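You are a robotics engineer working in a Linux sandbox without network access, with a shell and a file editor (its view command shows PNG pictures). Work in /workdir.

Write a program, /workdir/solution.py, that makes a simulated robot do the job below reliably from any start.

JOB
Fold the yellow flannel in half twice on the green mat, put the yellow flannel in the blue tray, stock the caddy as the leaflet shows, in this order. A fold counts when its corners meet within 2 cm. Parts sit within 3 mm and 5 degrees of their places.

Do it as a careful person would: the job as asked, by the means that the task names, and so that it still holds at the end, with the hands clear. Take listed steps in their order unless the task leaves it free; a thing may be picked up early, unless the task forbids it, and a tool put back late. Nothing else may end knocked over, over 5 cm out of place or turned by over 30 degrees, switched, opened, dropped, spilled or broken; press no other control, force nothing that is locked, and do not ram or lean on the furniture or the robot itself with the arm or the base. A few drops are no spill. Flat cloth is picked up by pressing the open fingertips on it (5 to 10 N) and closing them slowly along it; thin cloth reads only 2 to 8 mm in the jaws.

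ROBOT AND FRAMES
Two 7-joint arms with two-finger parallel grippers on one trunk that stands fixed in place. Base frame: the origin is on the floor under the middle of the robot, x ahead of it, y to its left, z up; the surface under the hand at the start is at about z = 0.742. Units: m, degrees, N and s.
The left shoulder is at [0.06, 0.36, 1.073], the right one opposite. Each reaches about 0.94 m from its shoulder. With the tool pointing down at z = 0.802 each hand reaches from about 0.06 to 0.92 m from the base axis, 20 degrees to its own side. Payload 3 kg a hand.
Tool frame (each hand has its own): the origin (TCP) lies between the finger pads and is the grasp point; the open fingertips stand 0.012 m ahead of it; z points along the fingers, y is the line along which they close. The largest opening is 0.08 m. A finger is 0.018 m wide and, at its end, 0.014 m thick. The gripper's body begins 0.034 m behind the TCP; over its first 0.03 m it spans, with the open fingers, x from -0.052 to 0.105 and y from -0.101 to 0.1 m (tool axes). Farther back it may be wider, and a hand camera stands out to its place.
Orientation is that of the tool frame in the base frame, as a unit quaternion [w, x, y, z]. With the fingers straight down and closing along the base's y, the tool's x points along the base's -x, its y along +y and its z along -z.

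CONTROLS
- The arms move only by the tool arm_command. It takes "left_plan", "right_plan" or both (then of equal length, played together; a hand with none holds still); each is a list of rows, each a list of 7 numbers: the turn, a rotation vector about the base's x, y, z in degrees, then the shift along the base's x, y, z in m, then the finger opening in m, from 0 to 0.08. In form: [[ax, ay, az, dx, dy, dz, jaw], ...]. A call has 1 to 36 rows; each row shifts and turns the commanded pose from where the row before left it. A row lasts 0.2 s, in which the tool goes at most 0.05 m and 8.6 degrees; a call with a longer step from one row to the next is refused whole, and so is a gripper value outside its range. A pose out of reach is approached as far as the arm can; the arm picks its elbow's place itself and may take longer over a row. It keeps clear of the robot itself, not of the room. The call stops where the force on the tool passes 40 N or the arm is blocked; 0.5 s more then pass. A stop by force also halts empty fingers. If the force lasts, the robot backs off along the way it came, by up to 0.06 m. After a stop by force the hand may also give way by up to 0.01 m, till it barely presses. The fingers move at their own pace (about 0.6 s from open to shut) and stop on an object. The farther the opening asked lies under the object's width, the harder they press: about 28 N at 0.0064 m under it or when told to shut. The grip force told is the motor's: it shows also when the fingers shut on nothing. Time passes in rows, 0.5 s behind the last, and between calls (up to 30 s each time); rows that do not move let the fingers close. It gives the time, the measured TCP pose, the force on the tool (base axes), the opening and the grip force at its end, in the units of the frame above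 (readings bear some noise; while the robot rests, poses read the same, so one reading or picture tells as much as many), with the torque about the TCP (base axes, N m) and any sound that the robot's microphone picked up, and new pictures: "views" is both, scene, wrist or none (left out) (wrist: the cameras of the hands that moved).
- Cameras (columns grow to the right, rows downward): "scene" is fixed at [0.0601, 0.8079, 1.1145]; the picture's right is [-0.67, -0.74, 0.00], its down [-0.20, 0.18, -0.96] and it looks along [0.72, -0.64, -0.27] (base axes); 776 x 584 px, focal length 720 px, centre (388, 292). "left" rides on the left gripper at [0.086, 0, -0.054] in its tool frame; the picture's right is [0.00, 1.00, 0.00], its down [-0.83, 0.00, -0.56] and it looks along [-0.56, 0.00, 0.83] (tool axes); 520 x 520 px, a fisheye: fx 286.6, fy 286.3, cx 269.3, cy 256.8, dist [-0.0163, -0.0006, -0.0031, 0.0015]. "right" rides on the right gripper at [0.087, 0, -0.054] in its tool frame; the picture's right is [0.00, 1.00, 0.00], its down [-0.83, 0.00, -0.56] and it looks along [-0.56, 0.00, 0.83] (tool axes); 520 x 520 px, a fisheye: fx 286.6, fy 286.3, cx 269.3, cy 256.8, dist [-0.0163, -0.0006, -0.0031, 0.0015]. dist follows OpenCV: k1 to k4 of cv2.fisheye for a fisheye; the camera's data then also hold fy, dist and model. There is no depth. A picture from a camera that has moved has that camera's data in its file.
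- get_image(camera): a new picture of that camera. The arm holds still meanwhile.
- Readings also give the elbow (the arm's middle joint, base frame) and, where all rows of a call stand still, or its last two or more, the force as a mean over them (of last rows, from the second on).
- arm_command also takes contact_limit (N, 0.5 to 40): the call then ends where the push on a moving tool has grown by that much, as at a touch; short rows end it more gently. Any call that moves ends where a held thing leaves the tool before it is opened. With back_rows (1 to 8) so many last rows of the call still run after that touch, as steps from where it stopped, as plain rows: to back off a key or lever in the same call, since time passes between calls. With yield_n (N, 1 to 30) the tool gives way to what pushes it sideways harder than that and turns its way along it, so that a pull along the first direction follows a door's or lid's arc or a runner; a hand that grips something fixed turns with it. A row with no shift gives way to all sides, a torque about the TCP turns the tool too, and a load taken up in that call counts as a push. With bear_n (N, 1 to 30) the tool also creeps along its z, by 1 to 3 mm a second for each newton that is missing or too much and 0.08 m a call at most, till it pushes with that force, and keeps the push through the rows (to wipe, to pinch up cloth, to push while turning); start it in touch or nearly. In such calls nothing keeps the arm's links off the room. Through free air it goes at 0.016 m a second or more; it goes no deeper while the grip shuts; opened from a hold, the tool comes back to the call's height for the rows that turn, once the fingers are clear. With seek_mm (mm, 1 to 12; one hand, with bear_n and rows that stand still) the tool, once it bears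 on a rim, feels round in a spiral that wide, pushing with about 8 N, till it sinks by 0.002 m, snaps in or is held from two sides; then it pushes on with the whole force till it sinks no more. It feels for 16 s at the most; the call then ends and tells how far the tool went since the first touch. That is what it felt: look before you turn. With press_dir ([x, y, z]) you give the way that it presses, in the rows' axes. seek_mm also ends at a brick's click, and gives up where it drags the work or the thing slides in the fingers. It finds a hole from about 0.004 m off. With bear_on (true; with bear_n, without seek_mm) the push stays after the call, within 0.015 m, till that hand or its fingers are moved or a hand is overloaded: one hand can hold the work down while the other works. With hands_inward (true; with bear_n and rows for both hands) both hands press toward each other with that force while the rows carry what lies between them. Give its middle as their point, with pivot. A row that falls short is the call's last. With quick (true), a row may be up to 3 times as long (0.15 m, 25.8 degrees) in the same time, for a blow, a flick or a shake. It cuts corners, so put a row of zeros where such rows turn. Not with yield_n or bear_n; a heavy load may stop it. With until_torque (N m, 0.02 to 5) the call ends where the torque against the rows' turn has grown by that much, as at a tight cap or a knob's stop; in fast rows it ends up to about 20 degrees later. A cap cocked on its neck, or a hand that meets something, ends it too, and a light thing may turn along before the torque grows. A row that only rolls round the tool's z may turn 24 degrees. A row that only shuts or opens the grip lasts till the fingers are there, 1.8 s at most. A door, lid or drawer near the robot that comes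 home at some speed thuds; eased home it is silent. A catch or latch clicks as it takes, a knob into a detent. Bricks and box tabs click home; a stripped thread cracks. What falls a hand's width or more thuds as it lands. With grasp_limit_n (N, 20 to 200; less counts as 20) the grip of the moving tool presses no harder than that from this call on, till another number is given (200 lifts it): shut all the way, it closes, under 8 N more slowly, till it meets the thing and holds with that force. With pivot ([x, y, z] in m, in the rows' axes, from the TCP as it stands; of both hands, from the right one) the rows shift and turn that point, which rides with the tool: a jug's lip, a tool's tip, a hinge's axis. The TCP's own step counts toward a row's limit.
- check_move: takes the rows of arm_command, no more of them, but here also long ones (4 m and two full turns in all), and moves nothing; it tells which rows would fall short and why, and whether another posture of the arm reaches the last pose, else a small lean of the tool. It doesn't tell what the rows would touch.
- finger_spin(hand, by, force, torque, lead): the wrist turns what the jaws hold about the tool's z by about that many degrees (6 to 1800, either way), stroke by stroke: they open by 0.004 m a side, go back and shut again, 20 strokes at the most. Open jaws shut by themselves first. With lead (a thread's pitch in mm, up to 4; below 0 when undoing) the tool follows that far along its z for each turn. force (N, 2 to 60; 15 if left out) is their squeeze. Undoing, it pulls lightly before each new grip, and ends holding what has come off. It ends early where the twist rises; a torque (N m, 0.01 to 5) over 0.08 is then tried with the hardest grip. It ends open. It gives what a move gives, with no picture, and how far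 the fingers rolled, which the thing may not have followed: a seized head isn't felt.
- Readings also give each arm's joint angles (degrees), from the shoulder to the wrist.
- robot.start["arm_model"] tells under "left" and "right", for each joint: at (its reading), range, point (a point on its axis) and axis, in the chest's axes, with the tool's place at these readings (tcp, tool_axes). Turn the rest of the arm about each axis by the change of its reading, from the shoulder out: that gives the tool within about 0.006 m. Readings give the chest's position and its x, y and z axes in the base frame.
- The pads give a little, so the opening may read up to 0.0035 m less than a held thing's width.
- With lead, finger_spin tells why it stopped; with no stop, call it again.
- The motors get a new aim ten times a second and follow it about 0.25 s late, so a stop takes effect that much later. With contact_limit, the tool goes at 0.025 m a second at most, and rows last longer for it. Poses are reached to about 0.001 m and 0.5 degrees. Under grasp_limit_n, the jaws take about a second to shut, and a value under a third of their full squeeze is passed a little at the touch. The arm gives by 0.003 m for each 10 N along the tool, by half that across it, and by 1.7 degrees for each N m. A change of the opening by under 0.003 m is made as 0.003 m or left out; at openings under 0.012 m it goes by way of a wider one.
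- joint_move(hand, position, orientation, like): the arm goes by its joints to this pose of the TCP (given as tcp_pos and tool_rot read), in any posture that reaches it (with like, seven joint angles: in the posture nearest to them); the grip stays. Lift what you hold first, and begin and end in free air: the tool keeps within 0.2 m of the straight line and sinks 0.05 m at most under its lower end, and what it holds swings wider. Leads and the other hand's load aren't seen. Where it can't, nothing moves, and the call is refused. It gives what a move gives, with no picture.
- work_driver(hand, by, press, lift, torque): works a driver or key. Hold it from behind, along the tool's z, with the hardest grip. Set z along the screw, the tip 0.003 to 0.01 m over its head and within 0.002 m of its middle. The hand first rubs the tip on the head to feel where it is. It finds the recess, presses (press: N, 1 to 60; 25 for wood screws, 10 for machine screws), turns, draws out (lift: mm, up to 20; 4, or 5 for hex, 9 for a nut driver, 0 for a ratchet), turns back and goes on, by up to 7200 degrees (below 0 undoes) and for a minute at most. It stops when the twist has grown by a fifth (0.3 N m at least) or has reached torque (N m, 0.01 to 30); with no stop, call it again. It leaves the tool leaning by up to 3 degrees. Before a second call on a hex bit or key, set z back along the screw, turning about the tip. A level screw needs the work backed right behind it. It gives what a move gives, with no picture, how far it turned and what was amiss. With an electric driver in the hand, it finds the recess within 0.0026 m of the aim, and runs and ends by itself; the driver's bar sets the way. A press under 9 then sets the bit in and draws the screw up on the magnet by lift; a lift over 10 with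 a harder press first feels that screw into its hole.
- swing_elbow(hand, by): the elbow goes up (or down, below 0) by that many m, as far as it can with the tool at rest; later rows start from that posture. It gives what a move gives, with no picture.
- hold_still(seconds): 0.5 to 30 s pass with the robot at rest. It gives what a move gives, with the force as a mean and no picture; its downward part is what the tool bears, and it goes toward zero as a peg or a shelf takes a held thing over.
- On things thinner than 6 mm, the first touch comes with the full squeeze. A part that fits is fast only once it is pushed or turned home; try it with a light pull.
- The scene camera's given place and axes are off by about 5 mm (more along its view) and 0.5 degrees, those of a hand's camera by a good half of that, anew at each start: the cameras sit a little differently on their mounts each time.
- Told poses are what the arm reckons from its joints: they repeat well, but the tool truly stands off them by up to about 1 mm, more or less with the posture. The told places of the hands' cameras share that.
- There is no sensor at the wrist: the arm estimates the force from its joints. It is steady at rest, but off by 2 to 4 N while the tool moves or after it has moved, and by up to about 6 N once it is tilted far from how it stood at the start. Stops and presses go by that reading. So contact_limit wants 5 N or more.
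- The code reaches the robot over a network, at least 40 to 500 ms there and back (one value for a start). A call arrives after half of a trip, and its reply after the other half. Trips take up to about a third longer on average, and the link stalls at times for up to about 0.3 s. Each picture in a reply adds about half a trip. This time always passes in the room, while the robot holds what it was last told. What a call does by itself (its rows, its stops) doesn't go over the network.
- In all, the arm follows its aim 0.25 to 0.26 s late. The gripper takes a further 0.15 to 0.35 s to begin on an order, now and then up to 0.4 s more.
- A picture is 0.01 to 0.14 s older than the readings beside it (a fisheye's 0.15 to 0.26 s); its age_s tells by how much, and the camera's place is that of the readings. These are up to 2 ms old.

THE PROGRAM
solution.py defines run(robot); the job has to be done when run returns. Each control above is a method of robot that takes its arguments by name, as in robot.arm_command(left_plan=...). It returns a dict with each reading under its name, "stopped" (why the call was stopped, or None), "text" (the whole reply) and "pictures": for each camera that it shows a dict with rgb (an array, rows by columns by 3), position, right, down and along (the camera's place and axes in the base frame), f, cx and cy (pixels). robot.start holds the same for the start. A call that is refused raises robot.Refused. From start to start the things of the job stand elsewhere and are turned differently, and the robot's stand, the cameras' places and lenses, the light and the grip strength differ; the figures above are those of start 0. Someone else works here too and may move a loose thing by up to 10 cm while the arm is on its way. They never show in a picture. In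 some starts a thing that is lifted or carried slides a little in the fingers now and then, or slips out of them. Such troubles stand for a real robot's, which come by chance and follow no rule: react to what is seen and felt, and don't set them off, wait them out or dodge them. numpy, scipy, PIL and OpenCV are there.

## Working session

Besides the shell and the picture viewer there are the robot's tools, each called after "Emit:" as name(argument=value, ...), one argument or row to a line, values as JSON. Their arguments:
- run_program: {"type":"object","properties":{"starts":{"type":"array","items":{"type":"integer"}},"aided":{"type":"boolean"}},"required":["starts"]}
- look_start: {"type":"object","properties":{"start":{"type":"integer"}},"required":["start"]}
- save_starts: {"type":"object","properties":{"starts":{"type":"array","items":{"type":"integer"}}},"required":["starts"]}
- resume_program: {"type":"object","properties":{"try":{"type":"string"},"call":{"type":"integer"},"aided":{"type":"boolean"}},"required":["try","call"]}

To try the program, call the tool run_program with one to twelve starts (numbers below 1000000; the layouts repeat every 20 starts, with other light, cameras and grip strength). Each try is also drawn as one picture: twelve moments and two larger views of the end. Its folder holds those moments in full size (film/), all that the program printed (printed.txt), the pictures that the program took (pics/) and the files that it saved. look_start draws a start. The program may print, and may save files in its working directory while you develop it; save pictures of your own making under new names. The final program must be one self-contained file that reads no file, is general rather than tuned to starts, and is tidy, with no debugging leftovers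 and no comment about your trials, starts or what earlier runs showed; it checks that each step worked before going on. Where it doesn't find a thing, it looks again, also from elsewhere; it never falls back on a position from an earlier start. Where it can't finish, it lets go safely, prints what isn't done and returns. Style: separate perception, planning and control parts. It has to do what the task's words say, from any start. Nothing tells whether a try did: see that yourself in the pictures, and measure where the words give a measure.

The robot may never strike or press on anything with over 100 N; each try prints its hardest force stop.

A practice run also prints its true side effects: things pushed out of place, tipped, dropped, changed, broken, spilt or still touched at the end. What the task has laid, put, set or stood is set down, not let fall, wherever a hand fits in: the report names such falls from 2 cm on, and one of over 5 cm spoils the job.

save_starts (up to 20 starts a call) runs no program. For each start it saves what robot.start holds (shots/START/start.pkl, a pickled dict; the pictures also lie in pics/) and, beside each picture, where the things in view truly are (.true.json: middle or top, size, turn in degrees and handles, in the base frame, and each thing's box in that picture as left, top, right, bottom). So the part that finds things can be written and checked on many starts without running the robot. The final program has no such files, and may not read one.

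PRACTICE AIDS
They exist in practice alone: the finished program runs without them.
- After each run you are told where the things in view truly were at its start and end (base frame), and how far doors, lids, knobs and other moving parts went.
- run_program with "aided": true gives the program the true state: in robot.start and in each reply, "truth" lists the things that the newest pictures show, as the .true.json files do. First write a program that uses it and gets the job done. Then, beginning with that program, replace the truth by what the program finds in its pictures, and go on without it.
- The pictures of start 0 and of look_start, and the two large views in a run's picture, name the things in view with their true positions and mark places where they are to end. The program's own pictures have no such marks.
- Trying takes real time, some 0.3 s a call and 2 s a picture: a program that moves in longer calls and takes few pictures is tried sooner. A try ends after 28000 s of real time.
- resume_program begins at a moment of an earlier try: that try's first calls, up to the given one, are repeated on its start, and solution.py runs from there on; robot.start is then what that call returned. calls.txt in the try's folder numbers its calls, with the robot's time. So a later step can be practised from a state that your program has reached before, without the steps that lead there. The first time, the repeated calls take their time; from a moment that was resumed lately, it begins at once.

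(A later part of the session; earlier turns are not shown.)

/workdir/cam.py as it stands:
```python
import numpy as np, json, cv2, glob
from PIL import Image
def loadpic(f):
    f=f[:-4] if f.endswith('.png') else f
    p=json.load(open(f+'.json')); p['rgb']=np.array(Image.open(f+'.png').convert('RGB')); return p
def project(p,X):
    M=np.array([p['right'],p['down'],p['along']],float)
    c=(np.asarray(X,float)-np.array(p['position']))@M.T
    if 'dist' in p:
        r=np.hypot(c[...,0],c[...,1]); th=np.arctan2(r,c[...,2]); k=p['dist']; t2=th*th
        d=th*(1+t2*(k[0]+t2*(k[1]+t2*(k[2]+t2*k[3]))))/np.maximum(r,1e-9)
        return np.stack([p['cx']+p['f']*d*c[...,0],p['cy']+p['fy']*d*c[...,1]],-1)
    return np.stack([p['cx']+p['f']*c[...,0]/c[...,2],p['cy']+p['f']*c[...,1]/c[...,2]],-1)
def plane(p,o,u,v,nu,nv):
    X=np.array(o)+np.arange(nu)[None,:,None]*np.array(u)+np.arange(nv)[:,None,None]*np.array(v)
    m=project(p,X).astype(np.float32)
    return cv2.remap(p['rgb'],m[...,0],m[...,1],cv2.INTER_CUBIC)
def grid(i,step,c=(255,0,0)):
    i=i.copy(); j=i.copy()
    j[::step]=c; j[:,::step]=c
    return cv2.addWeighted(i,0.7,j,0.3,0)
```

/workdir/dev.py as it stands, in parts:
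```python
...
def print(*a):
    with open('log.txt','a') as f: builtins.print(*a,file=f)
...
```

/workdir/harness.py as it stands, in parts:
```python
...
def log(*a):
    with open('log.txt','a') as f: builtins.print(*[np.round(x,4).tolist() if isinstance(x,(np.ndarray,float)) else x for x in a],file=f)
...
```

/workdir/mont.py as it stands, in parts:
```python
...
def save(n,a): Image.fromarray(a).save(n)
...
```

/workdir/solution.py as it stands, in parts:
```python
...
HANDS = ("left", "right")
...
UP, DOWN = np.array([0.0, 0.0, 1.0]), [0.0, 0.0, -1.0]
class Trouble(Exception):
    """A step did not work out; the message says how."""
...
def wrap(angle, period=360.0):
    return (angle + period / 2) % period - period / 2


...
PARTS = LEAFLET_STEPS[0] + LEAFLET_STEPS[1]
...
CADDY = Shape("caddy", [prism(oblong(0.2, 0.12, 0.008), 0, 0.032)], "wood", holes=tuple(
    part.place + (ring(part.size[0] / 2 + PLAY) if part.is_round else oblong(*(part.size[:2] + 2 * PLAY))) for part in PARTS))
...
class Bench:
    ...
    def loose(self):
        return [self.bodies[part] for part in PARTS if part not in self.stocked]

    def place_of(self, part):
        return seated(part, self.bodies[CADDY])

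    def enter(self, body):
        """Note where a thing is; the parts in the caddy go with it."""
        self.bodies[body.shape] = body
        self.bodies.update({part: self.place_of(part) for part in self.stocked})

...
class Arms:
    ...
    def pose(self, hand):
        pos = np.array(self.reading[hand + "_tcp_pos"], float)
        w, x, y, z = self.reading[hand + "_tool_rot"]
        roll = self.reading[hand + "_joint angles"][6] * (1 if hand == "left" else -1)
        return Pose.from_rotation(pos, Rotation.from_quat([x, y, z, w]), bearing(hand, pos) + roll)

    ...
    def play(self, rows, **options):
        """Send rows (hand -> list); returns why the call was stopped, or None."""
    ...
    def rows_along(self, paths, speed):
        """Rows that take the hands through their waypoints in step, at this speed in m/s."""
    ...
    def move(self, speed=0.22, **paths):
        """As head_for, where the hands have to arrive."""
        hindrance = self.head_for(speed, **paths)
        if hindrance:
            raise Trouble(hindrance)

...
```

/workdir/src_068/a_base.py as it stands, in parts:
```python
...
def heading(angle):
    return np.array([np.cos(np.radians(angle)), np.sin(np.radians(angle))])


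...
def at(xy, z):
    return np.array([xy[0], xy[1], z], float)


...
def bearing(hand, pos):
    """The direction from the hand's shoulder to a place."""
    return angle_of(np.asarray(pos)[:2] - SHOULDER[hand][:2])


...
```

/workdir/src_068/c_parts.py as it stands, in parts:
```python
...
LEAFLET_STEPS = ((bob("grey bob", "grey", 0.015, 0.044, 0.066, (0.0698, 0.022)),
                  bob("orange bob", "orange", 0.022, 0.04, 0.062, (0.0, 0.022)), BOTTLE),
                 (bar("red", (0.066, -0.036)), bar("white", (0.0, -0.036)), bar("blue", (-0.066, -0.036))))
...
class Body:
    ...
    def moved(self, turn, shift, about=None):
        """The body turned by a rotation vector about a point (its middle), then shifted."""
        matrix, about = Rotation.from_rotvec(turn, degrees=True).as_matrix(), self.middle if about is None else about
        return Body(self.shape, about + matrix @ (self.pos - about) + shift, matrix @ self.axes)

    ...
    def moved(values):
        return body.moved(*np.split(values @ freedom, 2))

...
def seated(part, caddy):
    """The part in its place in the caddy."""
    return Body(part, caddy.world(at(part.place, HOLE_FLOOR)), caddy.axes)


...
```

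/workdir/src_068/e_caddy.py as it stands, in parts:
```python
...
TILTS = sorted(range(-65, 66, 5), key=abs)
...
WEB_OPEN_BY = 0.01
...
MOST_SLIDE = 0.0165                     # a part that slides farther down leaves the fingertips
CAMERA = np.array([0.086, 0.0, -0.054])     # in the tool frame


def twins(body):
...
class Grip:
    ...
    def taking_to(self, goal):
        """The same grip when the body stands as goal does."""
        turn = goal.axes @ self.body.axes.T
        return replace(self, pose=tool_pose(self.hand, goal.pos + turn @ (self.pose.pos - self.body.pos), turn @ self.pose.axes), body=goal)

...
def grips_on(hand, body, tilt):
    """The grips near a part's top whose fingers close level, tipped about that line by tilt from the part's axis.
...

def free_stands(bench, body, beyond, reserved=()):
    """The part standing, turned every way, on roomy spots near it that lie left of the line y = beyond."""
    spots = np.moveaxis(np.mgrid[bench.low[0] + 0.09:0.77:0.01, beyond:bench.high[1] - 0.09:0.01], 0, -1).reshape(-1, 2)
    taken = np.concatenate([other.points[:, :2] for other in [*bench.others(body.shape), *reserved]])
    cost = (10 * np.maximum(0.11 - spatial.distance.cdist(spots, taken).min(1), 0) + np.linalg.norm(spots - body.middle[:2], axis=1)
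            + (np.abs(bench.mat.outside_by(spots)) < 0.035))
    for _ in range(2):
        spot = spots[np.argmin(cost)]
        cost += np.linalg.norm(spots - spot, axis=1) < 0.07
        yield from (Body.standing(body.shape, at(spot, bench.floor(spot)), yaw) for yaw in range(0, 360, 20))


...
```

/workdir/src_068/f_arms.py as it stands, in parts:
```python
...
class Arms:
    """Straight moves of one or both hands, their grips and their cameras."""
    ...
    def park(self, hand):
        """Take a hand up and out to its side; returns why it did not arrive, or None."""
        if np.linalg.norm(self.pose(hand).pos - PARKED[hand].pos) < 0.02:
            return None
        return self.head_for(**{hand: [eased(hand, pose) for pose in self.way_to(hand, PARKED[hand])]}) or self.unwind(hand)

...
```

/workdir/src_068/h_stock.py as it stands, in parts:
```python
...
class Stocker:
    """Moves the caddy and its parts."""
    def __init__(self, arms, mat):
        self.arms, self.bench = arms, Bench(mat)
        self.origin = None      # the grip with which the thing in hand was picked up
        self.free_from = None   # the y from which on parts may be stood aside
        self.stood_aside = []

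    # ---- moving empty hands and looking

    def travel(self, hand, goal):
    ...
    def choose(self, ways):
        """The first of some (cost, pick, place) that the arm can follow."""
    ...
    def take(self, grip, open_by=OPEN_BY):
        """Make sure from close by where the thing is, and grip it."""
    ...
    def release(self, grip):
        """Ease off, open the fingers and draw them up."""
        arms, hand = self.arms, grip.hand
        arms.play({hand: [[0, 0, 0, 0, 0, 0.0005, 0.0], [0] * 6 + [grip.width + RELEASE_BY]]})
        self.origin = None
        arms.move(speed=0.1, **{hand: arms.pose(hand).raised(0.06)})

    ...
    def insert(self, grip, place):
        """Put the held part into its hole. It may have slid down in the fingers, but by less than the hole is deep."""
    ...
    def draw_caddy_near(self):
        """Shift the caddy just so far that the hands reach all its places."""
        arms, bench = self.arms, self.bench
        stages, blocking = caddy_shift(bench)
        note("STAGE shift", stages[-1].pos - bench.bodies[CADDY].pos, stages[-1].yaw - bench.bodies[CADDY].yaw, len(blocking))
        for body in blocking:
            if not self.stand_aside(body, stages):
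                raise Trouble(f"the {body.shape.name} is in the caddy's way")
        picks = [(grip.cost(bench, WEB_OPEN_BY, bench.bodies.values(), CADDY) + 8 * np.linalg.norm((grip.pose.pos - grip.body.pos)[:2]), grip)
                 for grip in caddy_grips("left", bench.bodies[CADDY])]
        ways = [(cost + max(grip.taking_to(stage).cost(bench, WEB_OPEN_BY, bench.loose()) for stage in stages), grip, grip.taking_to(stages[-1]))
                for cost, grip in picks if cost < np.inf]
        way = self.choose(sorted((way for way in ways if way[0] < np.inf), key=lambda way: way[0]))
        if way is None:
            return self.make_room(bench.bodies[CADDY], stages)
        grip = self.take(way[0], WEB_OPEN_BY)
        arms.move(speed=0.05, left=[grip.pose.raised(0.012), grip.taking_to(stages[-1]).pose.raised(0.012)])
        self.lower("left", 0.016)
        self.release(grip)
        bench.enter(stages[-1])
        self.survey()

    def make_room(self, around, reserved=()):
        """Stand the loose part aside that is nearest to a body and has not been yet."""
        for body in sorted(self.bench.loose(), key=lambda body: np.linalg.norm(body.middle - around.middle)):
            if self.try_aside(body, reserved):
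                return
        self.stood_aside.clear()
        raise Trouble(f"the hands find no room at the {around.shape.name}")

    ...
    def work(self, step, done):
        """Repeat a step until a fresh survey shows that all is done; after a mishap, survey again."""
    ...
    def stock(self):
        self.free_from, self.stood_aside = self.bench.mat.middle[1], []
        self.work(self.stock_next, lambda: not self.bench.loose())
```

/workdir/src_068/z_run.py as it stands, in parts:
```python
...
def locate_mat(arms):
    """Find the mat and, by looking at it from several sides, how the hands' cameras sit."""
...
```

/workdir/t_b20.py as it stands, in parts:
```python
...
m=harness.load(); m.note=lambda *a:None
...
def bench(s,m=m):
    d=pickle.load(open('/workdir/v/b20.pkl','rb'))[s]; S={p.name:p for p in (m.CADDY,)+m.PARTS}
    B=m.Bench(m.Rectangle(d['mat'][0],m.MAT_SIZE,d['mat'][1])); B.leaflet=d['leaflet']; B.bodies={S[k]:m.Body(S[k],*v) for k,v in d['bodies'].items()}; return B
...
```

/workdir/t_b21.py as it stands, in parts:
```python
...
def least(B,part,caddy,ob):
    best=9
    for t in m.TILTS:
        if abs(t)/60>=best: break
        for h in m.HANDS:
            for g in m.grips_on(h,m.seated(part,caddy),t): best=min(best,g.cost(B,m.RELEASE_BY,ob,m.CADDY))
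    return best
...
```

```bash
cd /workdir; cat > t_b22.py <<'E'
from t_b21 import *
def best(B,c):
    out=[]
    for k,step in enumerate(m.LEAFLET_STEPS):
        before=m.LEAFLET_STEPS[0] if k else ()
        C={}
        def cost(p,prev):
            key=(p,frozenset(prev))
            if key not in C: C[key]=round(float(least(B,p,c,[c]+[m.seated(o,c) for o in (*before,*prev)])),2)
            return C[key]
        out.append(min(([cost(p,o[:j]) for j,p in enumerate(o)],''.join(p.name[0] for p in o)) for o in itertools.permutations(step)) if 0 else
                   min((([cost(p,o[:j]) for j,p in enumerate(o)],''.join(p.name[0] for p in o)) for o in itertools.permutations(step)),key=lambda x:sorted(x[0])[::-1]))
    return out
def job(s):
    B=bench(s); c=B.bodies[m.CADDY]; out=[f'{s} at {np.round(c.pos[:2],3)} {c.yaw:.0f} home {best(B,c)}']
    if s in (3,9,11):
        home=m.bearing('left',c.pos)+180
        for far,aside,turn in itertools.product((0.025,0.045),(0,-20,20),(0,-27,27)):
            x=c.moved([0,0,turn],m.at(far*m.heading(home+aside),0)); out.append(f'\n    {far} {aside} {turn} {best(B,x)}')
    return ' | '.join(out)
if __name__=='__main__':
    cv2.setNumThreads(1)
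    for x in Pool(2).imap(job,range(20)): print(x,flush=True)
E
export OMP_NUM_THREADS=1 OPENBLAS_NUM_THREADS=1; time python3 t_b22.py
```

```text
0 at [0.848 0.211] 90 home [([0.02, 0.19, 0.19], 'gbo'), ([0.36, 0.99, 9.0], 'rwb')]
1 at [0.854 0.319] -123 home [([0.51, 0.28, 0.15], 'bog'), ([0.07, 0.3, 0.52], 'rbw')]
2 at [0.837 0.197] 87 home [([0.01, 0.05, 0.15], 'ogb'), ([0.88, 0.7, 9.0], 'wrb')]
3 at [0.874 0.14 ] 16 home [([1.83, 0.33, 0.01], 'gob'), ([9.0, 9.0, 1.27], 'rwb')] | 
    0.025 0 0 [([0.75, 0.22, 0.01], 'gob'), ([9.0, 1.03, 0.66], 'rwb')] | 
    0.025 0 -27 [([1.58, 0.25, 0.01], 'gob'), ([1.81, 0.37, 0.72], 'rbw')] | 
    0.025 0 27 [([0.43, 0.19, 0.03], 'gob'), ([9.0, 9.0, 0.96], 'rwb')] | 
    0.025 -20 0 [([0.84, 0.25, 0.01], 'gob'), ([9.0, 1.06, 0.66], 'rwb')] | 
    0.025 -20 -27 [([1.65, 0.25, 0.01], 'gob'), ([1.85, 0.37, 0.76], 'rbw')] | 
    0.025 -20 27 [([0.42, 0.18, 0.03], 'gob'), ([9.0, 9.0, 1.01], 'rwb')] | 
    0.025 20 0 [([0.77, 0.25, 0.01], 'gob'), ([9.0, 1.12, 0.67], 'rwb')] | 
    0.025 20 -27 [([1.63, 0.26, 0.01], 'gob'), ([1.88, 0.37, 0.8], 'rbw')] | 
    0.025 20 27 [([0.43, 0.19, 0.03], 'gob'), ([9.0, 9.0, 1.05], 'rwb')] | 
    0.045 0 0 [([0.57, 0.08, 0.01], 'gob'), ([1.67, 0.36, 0.86], 'rbw')] | 
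    0.045 0 -27 [([1.06, 0.17, 0.01], 'gob'), ([1.21, 0.37, 0.63], 'rbw')] | 
    0.045 0 27 [([0.26, 0.1, 0.03], 'gob'), ([1.49, 0.66, 1.06], 'rbw')] | 
    0.045 -20 0 [([0.61, 0.09, 0.01], 'gob'), ([1.75, 0.36, 0.86], 'rbw')] | 
    0.045 -20 -27 [([1.09, 0.17, 0.01], 'gob'), ([1.3, 0.37, 0.63], 'rbw')] | 
    0.045 -20 27 [([0.34, 0.1, 0.03], 'gob'), ([1.67, 0.66, 1.19], 'rbw')] | 
    0.045 20 0 [([0.59, 0.09, 0.01], 'gob'), ([1.81, 0.47, 0.87], 'rbw')] | 
    0.045 20 -27 [([1.08, 0.17, 0.01], 'gob'), ([1.35, 0.37, 0.63], 'rbw')] | 
    0.045 20 27 [([0.29, 0.1, 0.03], 'gob'), ([1.53, 0.65, 1.16], 'rbw')]
4 at [0.857 0.25 ] 39 home [([0.43, 0.1, 0.0], 'gob'), ([9.0, 1.31, 0.62], 'rwb')]
5 at [0.815 0.106] -121 home [([0.35, 0.4, 0.23], 'bog'), ([0.03, 0.26, 0.48], 'rbw')]
6 at [0.863 0.466] -61 home [([0.78, 0.41, 0.33], 'gob'), ([0.24, 0.25, 0.56], 'rbw')]
7 at [0.822 0.228] -77 home [([0.3, 0.22, 0.06], 'gob'), ([0.07, 0.26, 0.5], 'rbw')]
8 at [0.825 0.239] -69 home [([0.34, 0.2, 0.05], 'gob'), ([0.17, 0.27, 0.52], 'rbw')]
9 at [0.865 0.307] 137 home [([0.01, 0.17, 0.48], 'gob'), ([0.99, 0.34, 9.0], 'wrb')] | 
    0.025 0 0 [([0.01, 0.01, 0.3], 'gob'), ([0.68, 0.22, 9.0], 'wrb')] | 
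    0.025 0 -27 [([0.01, 0.04, 0.11], 'gob'), ([0.62, 0.57, 9.0], 'wrb')] | 
    0.025 0 27 [([0.42, 0.01, 0.16], 'bgo'), ([0.15, 1.61, 0.57], 'rbw')] | 
    0.025 -20 0 [([0.01, 0.01, 0.33], 'gob'), ([0.69, 0.23, 9.0], 'wrb')] | 
    0.025 -20 -27 [([0.01, 0.04, 0.15], 'gob'), ([0.62, 0.65, 9.0], 'wrb')] | 
    0.025 -20 27 [([0.42, 0.01, 0.16], 'bgo'), ([0.15, 1.61, 0.59], 'rbw')] | 
    0.025 20 0 [([0.01, 0.01, 0.35], 'gob'), ([0.7, 0.22, 9.0], 'wrb')] | 
    0.025 20 -27 [([0.0, 0.17, 0.15], 'gbo'), ([0.62, 0.6, 9.0], 'wrb')] | 
    0.025 20 27 [([0.42, 0.01, 0.16], 'bgo'), ([0.15, 1.61, 0.57], 'rbw')] | 
    0.045 0 0 [([0.01, 0.01, 0.18], 'gob'), ([0.21, 0.22, 9.0], 'wrb')] | 
    0.045 0 -27 [([0.01, 0.04, 0.03], 'gob'), ([0.29, 0.29, 1.16], 'wrb')] | 
    0.045 0 27 [([0.01, 0.34, 0.01], 'obg'), ([0.15, 1.61, 0.49], 'rbw')] | 
    0.045 -20 0 [([0.01, 0.01, 0.18], 'gob'), ([0.26, 0.23, 9.0], 'wrb')] | 
    0.045 -20 -27 [([0.01, 0.05, 0.03], 'gob'), ([0.29, 0.31, 1.22], 'wrb')] | 
    0.045 -20 27 [([0.01, 0.34, 0.01], 'obg'), ([0.16, 1.61, 0.49], 'rbw')] | 
    0.045 20 0 [([0.0, 0.01, 0.18], 'gob'), ([0.25, 0.22, 9.0], 'wrb')] | 
    0.045 20 -27 [([0.01, 0.04, 0.07], 'gob'), ([0.3, 0.29, 1.33], 'wrb')] | 
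    0.045 20 27 [([0.01, 0.34, 0.01], 'obg'), ([0.15, 1.61, 0.49], 'rbw')]
10 at [0.81  0.316] 110 home [([0.01, 0.04, 0.03], 'gob'), ([0.05, 0.95, 0.58], 'rbw')]
11 at [0.851 0.25 ] 141 home [([0.01, 0.09, 0.43], 'gob'), ([0.14, 0.87, 9.0], 'rwb')] | 
    0.025 0 0 [([0.02, 0.01, 0.26], 'gob'), ([0.38, 0.21, 9.0], 'wrb')] | 
    0.025 0 -27 [([0.01, 0.03, 0.13], 'gob'), ([0.33, 0.28, 9.0], 'wrb')] | 
    0.025 0 27 [([0.43, 0.02, 0.18], 'bgo'), ([0.14, 1.6, 0.49], 'rbw')] | 
    0.025 -20 0 [([0.02, 0.01, 0.26], 'gob'), ([0.38, 0.21, 9.0], 'wrb')] | 
    0.025 -20 -27 [([0.02, 0.03, 0.16], 'gob'), ([0.39, 0.28, 9.0], 'wrb')] | 
    0.025 -20 27 [([0.43, 0.02, 0.18], 'bgo'), ([0.14, 1.6, 0.56], 'rbw')] | 
    0.025 20 0 [([0.01, 0.01, 0.31], 'gob'), ([0.38, 0.21, 9.0], 'wrb')] | 
    0.025 20 -27 [([0.01, 0.03, 0.18], 'gob'), ([0.39, 0.28, 9.0], 'wrb')] | 
    0.025 20 27 [([0.43, 0.01, 0.18], 'bgo'), ([0.13, 1.6, 0.53], 'rbw')] | 
    0.045 0 0 [([0.02, 0.01, 0.18], 'gob'), ([0.15, 0.21, 9.0], 'wrb')] | 
    0.045 0 -27 [([0.01, 0.03, 0.02], 'gob'), ([0.16, 0.28, 1.17], 'wrb')] | 
    0.045 0 27 [([0.02, 0.01, 0.26], 'gob'), ([0.14, 1.6, 0.47], 'rbw')] | 
    0.045 -20 0 [([0.02, 0.01, 0.18], 'gob'), ([0.15, 0.21, 9.0], 'wrb')] | 
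    0.045 -20 -27 [([0.02, 0.03, 0.02], 'gob'), ([0.16, 0.28, 1.23], 'wrb')] | 
    0.045 -20 27 [([0.02, 0.02, 0.27], 'gob'), ([0.14, 1.6, 0.48], 'rbw')] | 
    0.045 20 0 [([0.01, 0.01, 0.18], 'gob'), ([0.15, 0.21, 9.0], 'wrb')] | 
    0.045 20 -27 [([0.01, 0.02, 0.09], 'gob'), ([0.16, 0.27, 1.33], 'wrb')] | 
    0.045 20 27 [([0.01, 0.01, 0.28], 'gob'), ([0.13, 1.6, 0.47], 'rbw')]
12 at [0.881 0.484] 73 home [([0.42, 0.29, 0.15], 'gob'), ([9.0, 9.0, 1.64], 'rwb')]
13 at [0.877 0.316] -168 home [([1.59, 0.34, 0.01], 'bog'), ([0.15, 1.54, 0.73], 'rbw')]
14 at [0.828 0.246] 9 home [([0.48, 0.02, 0.01], 'gob'), ([0.77, 0.34, 0.58], 'rbw')]
15 at [0.812 0.184] 38 home [([0.18, 0.01, 0.02], 'gob'), ([0.97, 0.3, 0.71], 'rbw')]
16 at [0.845 0.282] -105 home [([0.32, 0.33, 0.21], 'bog'), ([0.01, 0.25, 0.46], 'rbw')]
17 at [0.848 0.315] -90 home [([0.26, 0.29, 0.35], 'ogb'), ([0.02, 0.22, 0.45], 'rbw')]
18 at [0.845 0.4  ] -158 home [([0.17, 0.01, 0.56], 'ogb'), ([0.16, 1.54, 0.49], 'rbw')]
19 at [0.843 0.328] 152 home [([0.01, 0.02, 0.41], 'gob'), ([0.15, 0.69, 9.0], 'rwb')]
real	1m23.358s
user	2m44.395s
sys	0m0.090s
```

```bash
cd /workdir; ls runs/068_start203/film; python3 - <<'E'
from PIL import Image
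import glob
from cam import *
fs=sorted(glob.glob('runs/068_start203/pics/*_left.png'))
print([f.split('/')[-1][:3] for f in fs])
i=Image.open('shots/0/pics/000_scene.png'); 
a=i.crop((60,130,420,400)).resize((1080,810),Image.LANCZOS); a.save('v/a.png')
E
```

```text
00_0s.png
01_25s.png
02_71s.png
03_98s.png
04_122s.png
05_180s.png
06_228s.png
07_321s.png
08_400s.png
09_501s.png
10_700s.png
11_762s.png
['000', '015', '018', '022', '028', '032', '037', '049', '053', '057', '086', '174', '181', '189', '211', '245', '248', '252', '262', '266', '276', '280', '284', '287', '291', '302', '305', '308', '313', '319', '322', '327', '332', '338', '341', '346', '351', '357', '360', '365', '369', '376', '379', '382', '386', '389', '394', '398', '405', '408', '413', '417', '424', '429', '432', '435']
```

View /workdir/v/a.png

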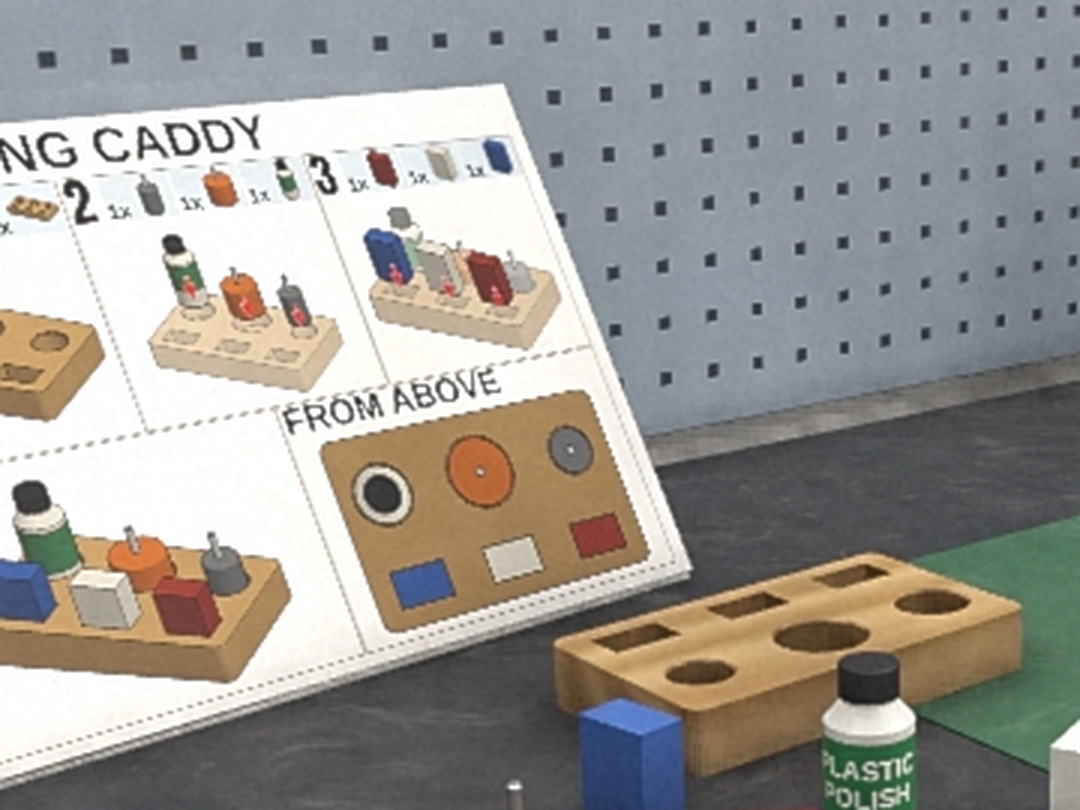

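```bash
cd /workdir; cp solution.py v/solution_068.py
python3 - <<'E'
import re
p='src/e_caddy.py'; s=open(p).read()
s=s.replace('''CAMERA = np.array([0.086, 0.0, -0.054])     # in the tool frame
''','''CAMERA = np.array([0.086, 0.0, -0.054])     # in the tool frame
FREE_SHIFT, FREE_TURN = 0.047, 28.5         # how far from where it stood the caddy may be left
''')
s=s.replace('''def free_stands(''','''def astray(body, home):
    """How far a body is from where it stood, as a share of how far it may be."""
    return max(np.linalg.norm((body.pos - home.pos)[:2]) / FREE_SHIFT, abs(wrap(body.yaw - home.yaw)) / FREE_TURN)


def caddy_between(caddy, home, share):
    """The caddy this share of the way to where it stood."""
    return caddy.moved(share * wrap(home.yaw - caddy.yaw) * UP, share * at(home.pos - caddy.pos, 0))


def slides_back(bench, home):
    """Ways to slide the stocked caddy most of the way home by one of its bars, as the grips at both ends; the easiest first."""
    caddy, ways = bench.bodies[CADDY], []
    for rest, part in itertools.product((0.5, 0.8), LEAFLET_STEPS[1]):
        stages = [caddy_between(caddy, home, share) for share in np.linspace(1 - rest / astray(caddy, home), 0, 3)]
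        around = [[stage] + [seated(other, stage) for other in PARTS if other is not part] for stage in stages]
        for hand, tilt in itertools.product(HANDS, TILTS):
            for grip in grips_on(hand, bench.place_of(part), tilt):
                grips = [grip.taking_to(seated(part, stage)) for stage in stages]
                cost = max(moved.cost(bench, WEB_OPEN_BY, others, CADDY) for moved, others in zip(grips, around))
                ways.append((cost + 2 * rest, grip, grips[0]))
    return sorted((way for way in ways if way[0] < np.inf), key=lambda way: way[0])


def free_stands(''')
open(p,'w').write(s)
p='src/h_stock.py'; s=open(p).read()
s=s.replace('''        self.stood_aside = []

    # ---- moving''','''        self.stood_aside = []
        self.home = None        # the caddy as it stood before it was shifted

    # ---- moving''')
s=s.replace('''        grip = self.take(way[0], WEB_OPEN_BY)
        arms.move(speed=0.05, left=''','''        grip = self.take(way[0], WEB_OPEN_BY)
        self.home = self.home or bench.bodies[CADDY]
        arms.move(speed=0.05, left=''')
s=s.replace('''    def make_room(''','''    def slide_caddy_back(self):
        """Hold a seated bar as a handle and slide the caddy toward where it stood; a snag ends the slide."""
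        arms, bench = self.arms, self.bench
        way = self.choose(slides_back(bench, self.home))
        if way is None:
            raise Trouble("the hands find no hold on the caddy")
        grip = self.take(way[0], WEB_OPEN_BY)
        self.origin = None
        try:
            rows = arms.rows_along({grip.hand: [grip.taking_to(way[1].body).pose]}, 0.025)
            arms.play(rows, contact_limit=15)
        finally:
            self.release(grip)

    def make_room(''')
s=s.replace('''        self.work(self.stock_next, lambda: not self.bench.loose())
''','''        for slides_left in (3, 2, 1, 0):
            self.work(self.stock_next, lambda: not self.bench.loose())
            if self.home is None or astray(self.bench.bodies[CADDY], self.home) < 1:
                return
            if slides_left:
                with contextlib.suppress(Trouble):
                    self.slide_caddy_back()
        raise Trouble("the stocked caddy does not slide back")
''')
open(p,'w').write(s)
E
cat > t_b23.py <<'E'
from t_b20 import *
import time
def job(a):
    s,far,aside,turn=a
    B=bench(s); home=B.bodies[m.CADDY]; c=home.moved([0,0,turn],m.at(far*m.heading(m.bearing('left',home.pos)+180+aside),0))
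    B.stocked=set(m.PARTS); B.enter(c); t=time.time(); W=m.slides_back(B,home)
    return f'{a} {time.time()-t:.0f}s {len(W)} '+' | '.join(f'{w[0]:.2f} {w[1].hand[0]} {w[1].body.shape.name} w{w[1].width:.3f} yaw{w[1].pose.yaw:.0f}>{w[2].pose.yaw:.0f} lean{np.linalg.norm(w[1].pose.lean):.0f} go{1000*np.linalg.norm(w[1].pose.pos-w[2].pose.pos):.0f}' for w in W[:2])
if __name__=='__main__':
    for x in Pool(2).imap(job,[(3,0.07,0,0),(3,0.085,-20,0),(9,0.025,0,-60),(11,0.025,0,-60),(0,0.07,0,0),(12,0.07,0,0),(13,0.045,0,60),(19,0.045,0,-60),(4,0.07,0,0),(2,0.1,0,0)]): print(x,flush=True)
E
export OMP_NUM_THREADS=1 OPENBLAS_NUM_THREADS=1; time python3 t_b23.py
```

```text
(3, 0.07, 0, 0) 3s 56 1.71 l blue bar w0.036 yaw-74>-74 lean5 go47 | 1.80 l blue bar w0.036 yaw-74>-74 lean10 go47
(3, 0.085, -20, 0) 2s 54 1.74 l blue bar w0.036 yaw-74>-74 lean5 go61 | 1.81 l blue bar w0.036 yaw-74>-74 lean10 go61
(9, 0.025, 0, -60) 2s 26 1.96 l red bar w0.036 yaw-13>33 lean20 go40 | 2.10 l red bar w0.036 yaw-13>33 lean25 go40
(11, 0.025, 0, -60) 2s 34 1.85 l red bar w0.036 yaw-9>37 lean15 go40 | 1.95 l red bar w0.036 yaw-9>37 lean10 go40
(0, 0.07, 0, 0) 3s 79 1.69 l red bar w0.036 yaw1>1 lean10 go47 | 1.77 l red bar w0.036 yaw1>1 lean15 go47
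(12, 0.07, 0, 0) 2s 33 1.95 l blue bar w0.036 yaw-17>-17 lean15 go46 | 2.02 l blue bar w0.036 yaw-17>-17 lean10 go46
(13, 0.045, 0, 60) 3s 147 1.37 l red bar w0.022 yaw72>26 lean0 go55 | 1.46 l red bar w0.022 yaw72>26 lean5 go55
(19, 0.045, 0, -60) 3s 87 1.40 l red bar w0.022 yaw-88>-43 lean0 go24 | 1.49 l red bar w0.022 yaw-88>-43 lean5 go24
(4, 0.07, 0, 0) 3s 68 1.58 l blue bar w0.036 yaw-51>-51 lean0 go46 | 1.67 l blue bar w0.036 yaw-51>-51 lean5 go46
(2, 0.1, 0, 0) 3s 91 1.68 l red bar w0.036 yaw-3>-3 lean10 go76 | 1.69 l white bar w0.036 yaw-3>-3 lean10 go77
real	0m14.133s
user	0m25.847s
sys	0m0.161s
```

```bash
cd /workdir; sed -i 's/way\[1\].body).pose\]}, 0.025)/way[1].body).pose]}, 0.04)/' src/h_stock.py
cat >> harness.py <<'E'


def caddy(tight=()):
    """The caddy alone. At the layouts in tight it has to go back after a small shift too."""
    def f(m,p):
        import os
        start=int(os.getcwd().split('start')[-1]) if 'start' in os.getcwd() else -1
        if start%20 in tight: m.FREE_SHIFT,m.FREE_TURN=0.02,12
        back=m.Stocker.slide_caddy_back
        def back2(s):
            c=s.bench.bodies[m.CADDY]; log('STAGE back',c.pos,c.yaw,'home',s.home.pos,s.home.yaw)
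            try: back(s)
            except m.Trouble as e: log('STAGE back trouble',e); raise
        m.Stocker.slide_caddy_back=back2
        A=m.Arms(p); S=m.Stocker(A,m.locate_mat(A))
        try: S.stock()
        finally:
            c=S.bench.bodies[m.CADDY]; print('caddy',c.pos.round(3),round(c.yaw),'home',S.home and (S.home.pos.round(3),round(S.home.yaw)))
            for h in m.HANDS: A.park(h)
    return f
E
cat > solution.py <<'E'
import sys; sys.path.insert(0,'/workdir'); import harness
def run(robot): harness.run(robot,harness.caddy(tight=(0,4,12,13,18,19)))
E
```

```text
(no output)
```

Emit:
run_program(
  starts=[3,9,11,0,13,19],
  aided=true,
)

```text
start 3: the program ran to its end; ended at 311 s after 189 calls; force stops 0; side effects: none; picture: runs/069_start3/film.png
truly, at the start (base frame, m): yellow flannel middle [0.774, -0.187, 0.764], its own corners [[0.724, -0.105, 0.743], [0.807, -0.16, 0.743], [0.736, -0.298, 0.748], [0.801, -0.217, 0.789]], 19% lying open; green mat top [0.758, -0.22, 0.742], turned -90.0 degrees; tray top [0.728, -0.56, 0.744], turned -90.0 degrees; polishing caddy middle [0.876, 0.14, 0.756], turned 16.0 degrees; polish bottle middle [0.796, -0.055, 0.785], turned 86.0 degrees; large felt bob middle [0.587, 0.169, 0.771], turned -169.0 degrees; small felt bob middle [0.643, 0.046, 0.773], turned 98.0 degrees; compound bar middle [0.702, 0.322, 0.767], turned 159.0 degrees; compound bar middle [0.59, 0.096, 0.767], turned -178.0 degrees; compound bar middle [0.705, 0.156, 0.767], turned 56.0 degrees; blue tray middle [0.728, -0.56, 0.755], turned -90.0 degrees
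truly, at the end (base frame, m): yellow flannel middle [0.774, -0.187, 0.764], its own corners [[0.724, -0.105, 0.743], [0.807, -0.16, 0.743], [0.736, -0.298, 0.748], [0.801, -0.217, 0.789]], 19% lying open; green mat top [0.758, -0.22, 0.742], turned -90.0 degrees; tray top [0.728, -0.56, 0.744], turned -90.0 degrees; polishing caddy middle [0.851, 0.148, 0.756], turned 18.0 degrees; polish bottle middle [0.777, 0.147, 0.795], turned 104.0 degrees; large felt bob middle [0.844, 0.169, 0.783], turned -140.0 degrees; small felt bob middle [0.91, 0.191, 0.785], turned 86.0 degrees; compound bar middle [0.861, 0.114, 0.779], turned -162.0 degrees; compound bar middle [0.924, 0.134, 0.779], turned -161.0 degrees; compound bar middle [0.8, 0.093, 0.779], turned 16.0 degrees; blue tray middle [0.728, -0.56, 0.755], turned -90.0 degrees
caddy [0.851 0.148 0.74 ] 18 home (array([0.877, 0.14 , 0.74 ]), 16)

start 9: the program ran to its end; ended at 342 s after 204 calls; force stops 0; side effects: none; picture: runs/069_start9/film.png
truly, at the start (base frame, m): yellow flannel middle [0.804, -0.111, 0.761], its own corners [[0.767, -0.013, 0.743], [0.846, -0.083, 0.748], [0.761, -0.23, 0.743], [0.828, -0.108, 0.769]], 22% lying open; green mat top [0.758, -0.12, 0.742], turned -90.0 degrees; tray top [0.728, -0.46, 0.744], turned -90.0 degrees; polishing caddy middle [0.865, 0.307, 0.756], turned 137.0 degrees; polish bottle middle [0.698, 0.15, 0.783], turned -174.0 degrees; large felt bob middle [0.644, 0.367, 0.771], turned -99.0 degrees; small felt bob middle [0.592, 0.27, 0.773], turned -1.0 degrees; compound bar middle [0.631, 0.188, 0.767], turned -30.0 degrees; compound bar middle [0.692, 0.265, 0.767], turned -49.0 degrees; compound bar middle [0.569,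 0.176, 0.767], turned -173.0 degrees; blue tray middle [0.728, -0.46, 0.755], turned -90.0 degrees
truly, at the end (base frame, m): yellow flannel middle [0.804, -0.111, 0.761], its own corners [[0.767, -0.013, 0.743], [0.846, -0.083, 0.748], [0.761, -0.23, 0.743], [0.828, -0.108, 0.769]], 22% lying open; green mat top [0.758, -0.12, 0.742], turned -90.0 degrees; tray top [0.728, -0.46, 0.744], turned -90.0 degrees; polishing caddy middle [0.856, 0.308, 0.756], turned 119.0 degrees; polish bottle middle [0.87, 0.235, 0.795], turned -84.0 degrees; large felt bob middle [0.836, 0.296, 0.783], turned -30.0 degrees; small felt bob middle [0.803, 0.358, 0.785], turned 39.0 degrees; compound bar middle [0.886, 0.325, 0.779], turned -61.0 degrees; compound bar middle [0.854, 0.383, 0.779], turned -58.0 degrees; compound bar middle [0.919, 0.268, 0.779], turned -61.0 degrees; blue tray middle [0.728, -0.46, 0.755], turned -90.0 degrees
caddy [0.856 0.309 0.741] 119 home (array([0.865, 0.309, 0.74 ]), 137)

start 11: the program ran to its end; ended at 314 s after 189 calls; force stops 0; side effects: none; picture: runs/069_start11/film.png
truly, at the start (base frame, m): yellow flannel middle [0.675, -0.085, 0.761], its own corners [[0.689, 0.032, 0.743], [0.724, -0.076, 0.743], [0.583, -0.177, 0.743], [0.752, -0.163, 0.746]], 25% lying open; green mat top [0.758, -0.02, 0.742], turned -90.0 degrees; tray top [0.728, -0.36, 0.744], turned -90.0 degrees; polishing caddy middle [0.85, 0.25, 0.757], turned 141.0 degrees; polish bottle middle [0.804, 0.459, 0.783], turned -7.0 degrees; large felt bob middle [0.688, 0.419, 0.771], turned -12.0 degrees; small felt bob middle [0.75, 0.416, 0.773], turned 16.0 degrees; compound bar middle [0.591, 0.369, 0.767], turned 132.0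 degrees; compound bar middle [0.592, 0.442, 0.767], turned 162.0 degrees; compound bar middle [0.615, 0.287, 0.767], turned 97.0 degrees; blue tray middle [0.728, -0.36, 0.755], turned -90.0 degrees
truly, at the end (base frame, m): yellow flannel middle [0.675, -0.085, 0.761], its own corners [[0.689, 0.032, 0.743], [0.724, -0.076, 0.743], [0.583, -0.177, 0.743], [0.752, -0.163, 0.746]], 25% lying open; green mat top [0.758, -0.02, 0.742], turned -90.0 degrees; tray top [0.728, -0.36, 0.744], turned -90.0 degrees; polishing caddy middle [0.838, 0.252, 0.757], turned 123.0 degrees; polish bottle middle [0.857, 0.182, 0.797], turned -25.0 degrees; large felt bob middle [0.82, 0.241, 0.784], turned 50.0 degrees; small felt bob middle [0.782, 0.299, 0.786], turned 59.0 degrees; compound bar middle [0.868, 0.271, 0.781], turned 123.0 degrees; compound bar middle [0.833, 0.327, 0.78], turned 125.0 degrees; compound bar middle [0.904, 0.215, 0.781], turned 123.0 degrees; blue tray middle [0.728, -0.36, 0.755], turned -90.0 degrees
caddy [0.838 0.252 0.741] 123 home (array([0.849, 0.251, 0.741]), 141)

start 0: the program ran to its end; ended at 320 s after 180 calls; force stops 0; side effects: none; picture: runs/069_start0/film.png
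truly, at the start (base frame, m): yellow flannel middle [0.716, -0.055, 0.763], its own corners [[0.7, 0.059, 0.743], [0.766, -0.032, 0.745], [0.677, -0.169, 0.743], [0.727, -0.04, 0.784]], 20% lying open; green mat top [0.758, -0.02, 0.742], turned -90.0 degrees; tray top [0.728, -0.36, 0.744], turned -90.0 degrees; polishing caddy middle [0.847, 0.21, 0.758], turned 90.0 degrees; polish bottle middle [0.674, 0.305, 0.783], turned -44.0 degrees; large felt bob middle [0.567, 0.485, 0.771], turned -173.0 degrees; small felt bob middle [0.702, 0.447, 0.773], turned -116.0 degrees; compound bar middle [0.615, 0.239, 0.767], turned 113.0 degrees; compound bar middle [0.631, 0.386, 0.767], turned 55.0 degrees; compound bar middle [0.752, 0.365, 0.767], turned 10.0 degrees; blue tray middle [0.728, -0.36, 0.755], turned -90.0 degrees
truly, at the end (base frame, m): yellow flannel middle [0.716, -0.055, 0.763], its own corners [[0.7, 0.059, 0.743], [0.766, -0.032, 0.745], [0.677, -0.169, 0.743], [0.727, -0.04, 0.784]], 20% lying open; tray top [0.728, -0.36, 0.744], turned -90.0 degrees; polishing caddy middle [0.832, 0.212, 0.758], turned 86.0 degrees; polish bottle middle [0.806, 0.145, 0.798], turned -78.0 degrees; large felt bob middle [0.81, 0.214, 0.785], turned 133.0 degrees; small felt bob middle [0.815, 0.284, 0.785], turned -110.0 degrees; compound bar middle [0.869, 0.21, 0.781], turned 86.0 degrees; compound bar middle [0.872, 0.276, 0.78], turned 89.0 degrees; compound bar middle [0.864, 0.145, 0.782], turned 86.0 degrees; blue tray middle [0.728, -0.36, 0.755], turned -90.0 degrees
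caddy [0.833 0.209 0.741] 86 home (array([0.848, 0.208, 0.741]), 90)

start 13: the program ran to its end; ended at 266 s after 170 calls; force stops 0; side effects: none; picture: runs/069_start13/film.png
truly, at the start (base frame, m): yellow flannel middle [0.696, -0.038, 0.762], its own corners [[0.687, 0.071, 0.743], [0.742, -0.028, 0.743], [0.613, -0.114, 0.744], [0.718, -0.063, 0.794]], 23% lying open; green mat top [0.758, 0.03, 0.742], turned -90.0 degrees; tray top [0.728, -0.31, 0.744], turned -90.0 degrees; polishing caddy middle [0.877, 0.317, 0.757], turned -168.0 degrees; polish bottle middle [0.68, 0.305, 0.783], turned -131.0 degrees; large felt bob middle [0.789, 0.476, 0.771], turned -128.0 degrees; small felt bob middle [0.63, 0.586, 0.773], turned -92.0 degrees; compound bar middle [0.632, 0.465, 0.767], turned -54.0 degrees; compound bar middle [0.692, 0.465, 0.767], turned -148.0 degrees; compound bar middle [0.616, 0.319, 0.767], turned 119.0 degrees
truly, at the end (base frame, m): yellow flannel middle [0.696, -0.038, 0.762], its own corners [[0.687, 0.071, 0.743], [0.742, -0.028, 0.743], [0.613, -0.114, 0.744], [0.718, -0.063, 0.794]], 23% lying open; green mat top [0.758, 0.03, 0.742], turned -90.0 degrees; tray top [0.728, -0.31, 0.744], turned -90.0 degrees; polishing caddy middle [0.866, 0.317, 0.757], turned -162.0 degrees; polish bottle middle [0.938, 0.319, 0.796], turned -153.0 degrees; large felt bob middle [0.872, 0.297, 0.784], turned -158.0 degrees; small felt bob middle [0.806, 0.275, 0.787], turned -138.0 degrees; compound bar middle [0.854, 0.352, 0.78], turned -162.0 degrees; compound bar middle [0.792, 0.332, 0.78], turned -162.0 degrees; compound bar middle [0.917, 0.373, 0.78], turned 18.0 degrees; blue tray middle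 [0.728, -0.31, 0.755], turned -90.0 degrees
caddy [0.867 0.317 0.741] -162 home (array([0.877, 0.318, 0.741]), -168)

start 19: the program ran to its end; ended at 343 s after 210 calls; force stops 0; side effects: none; picture: runs/069_start19/film.png
truly, at the start (base frame, m): yellow flannel middle [0.696, -0.054, 0.76], its own corners [[0.681, 0.059, 0.743], [0.749, -0.022, 0.743], [0.645, -0.166, 0.743], [0.757, -0.097, 0.743]], 23% lying open; green mat top [0.758, -0.02, 0.742], turned -90.0 degrees; tray top [0.728, -0.36, 0.744], turned -90.0 degrees; polishing caddy middle [0.844, 0.327, 0.756], turned 152.0 degrees; polish bottle middle [0.639, 0.407, 0.783], turned 95.0 degrees; large felt bob middle [0.644, 0.481, 0.771], turned -89.0 degrees; small felt bob middle [0.582, 0.281, 0.773], turned 49.0 degrees; compound bar middle [0.712, 0.517, 0.767], turned -15.0 degrees; compound bar middle [0.768, 0.477, 0.767], turned -71.0 degrees; compound bar middle [0.676, 0.274, 0.767], turned 86.0 degrees
truly, at the end (base frame, m): yellow flannel middle [0.696, -0.054, 0.76], its own corners [[0.681, 0.059, 0.743], [0.749, -0.022, 0.743], [0.645, -0.166, 0.743], [0.757, -0.097, 0.743]], 23% lying open; green mat top [0.758, -0.02, 0.742], turned -90.0 degrees; tray top [0.728, -0.36, 0.744], turned -90.0 degrees; polishing caddy middle [0.829, 0.326, 0.756], turned 143.0 degrees; polish bottle middle [0.87, 0.265, 0.795], turned 108.0 degrees; large felt bob middle [0.815, 0.308, 0.783], turned -124.0 degrees; small felt bob middle [0.76, 0.35, 0.785], turned 92.0 degrees; compound bar middle [0.85, 0.355, 0.779], turned -37.0 degrees; compound bar middle [0.798, 0.394, 0.779], turned -35.0 degrees; compound bar middle [0.903, 0.315, 0.779],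 turned 142.0 degrees; blue tray middle [0.728, -0.36, 0.755], turned -90.0 degrees
caddy [0.827 0.325 0.74 ] 142 home (array([0.843, 0.328, 0.74 ]), 152)
```

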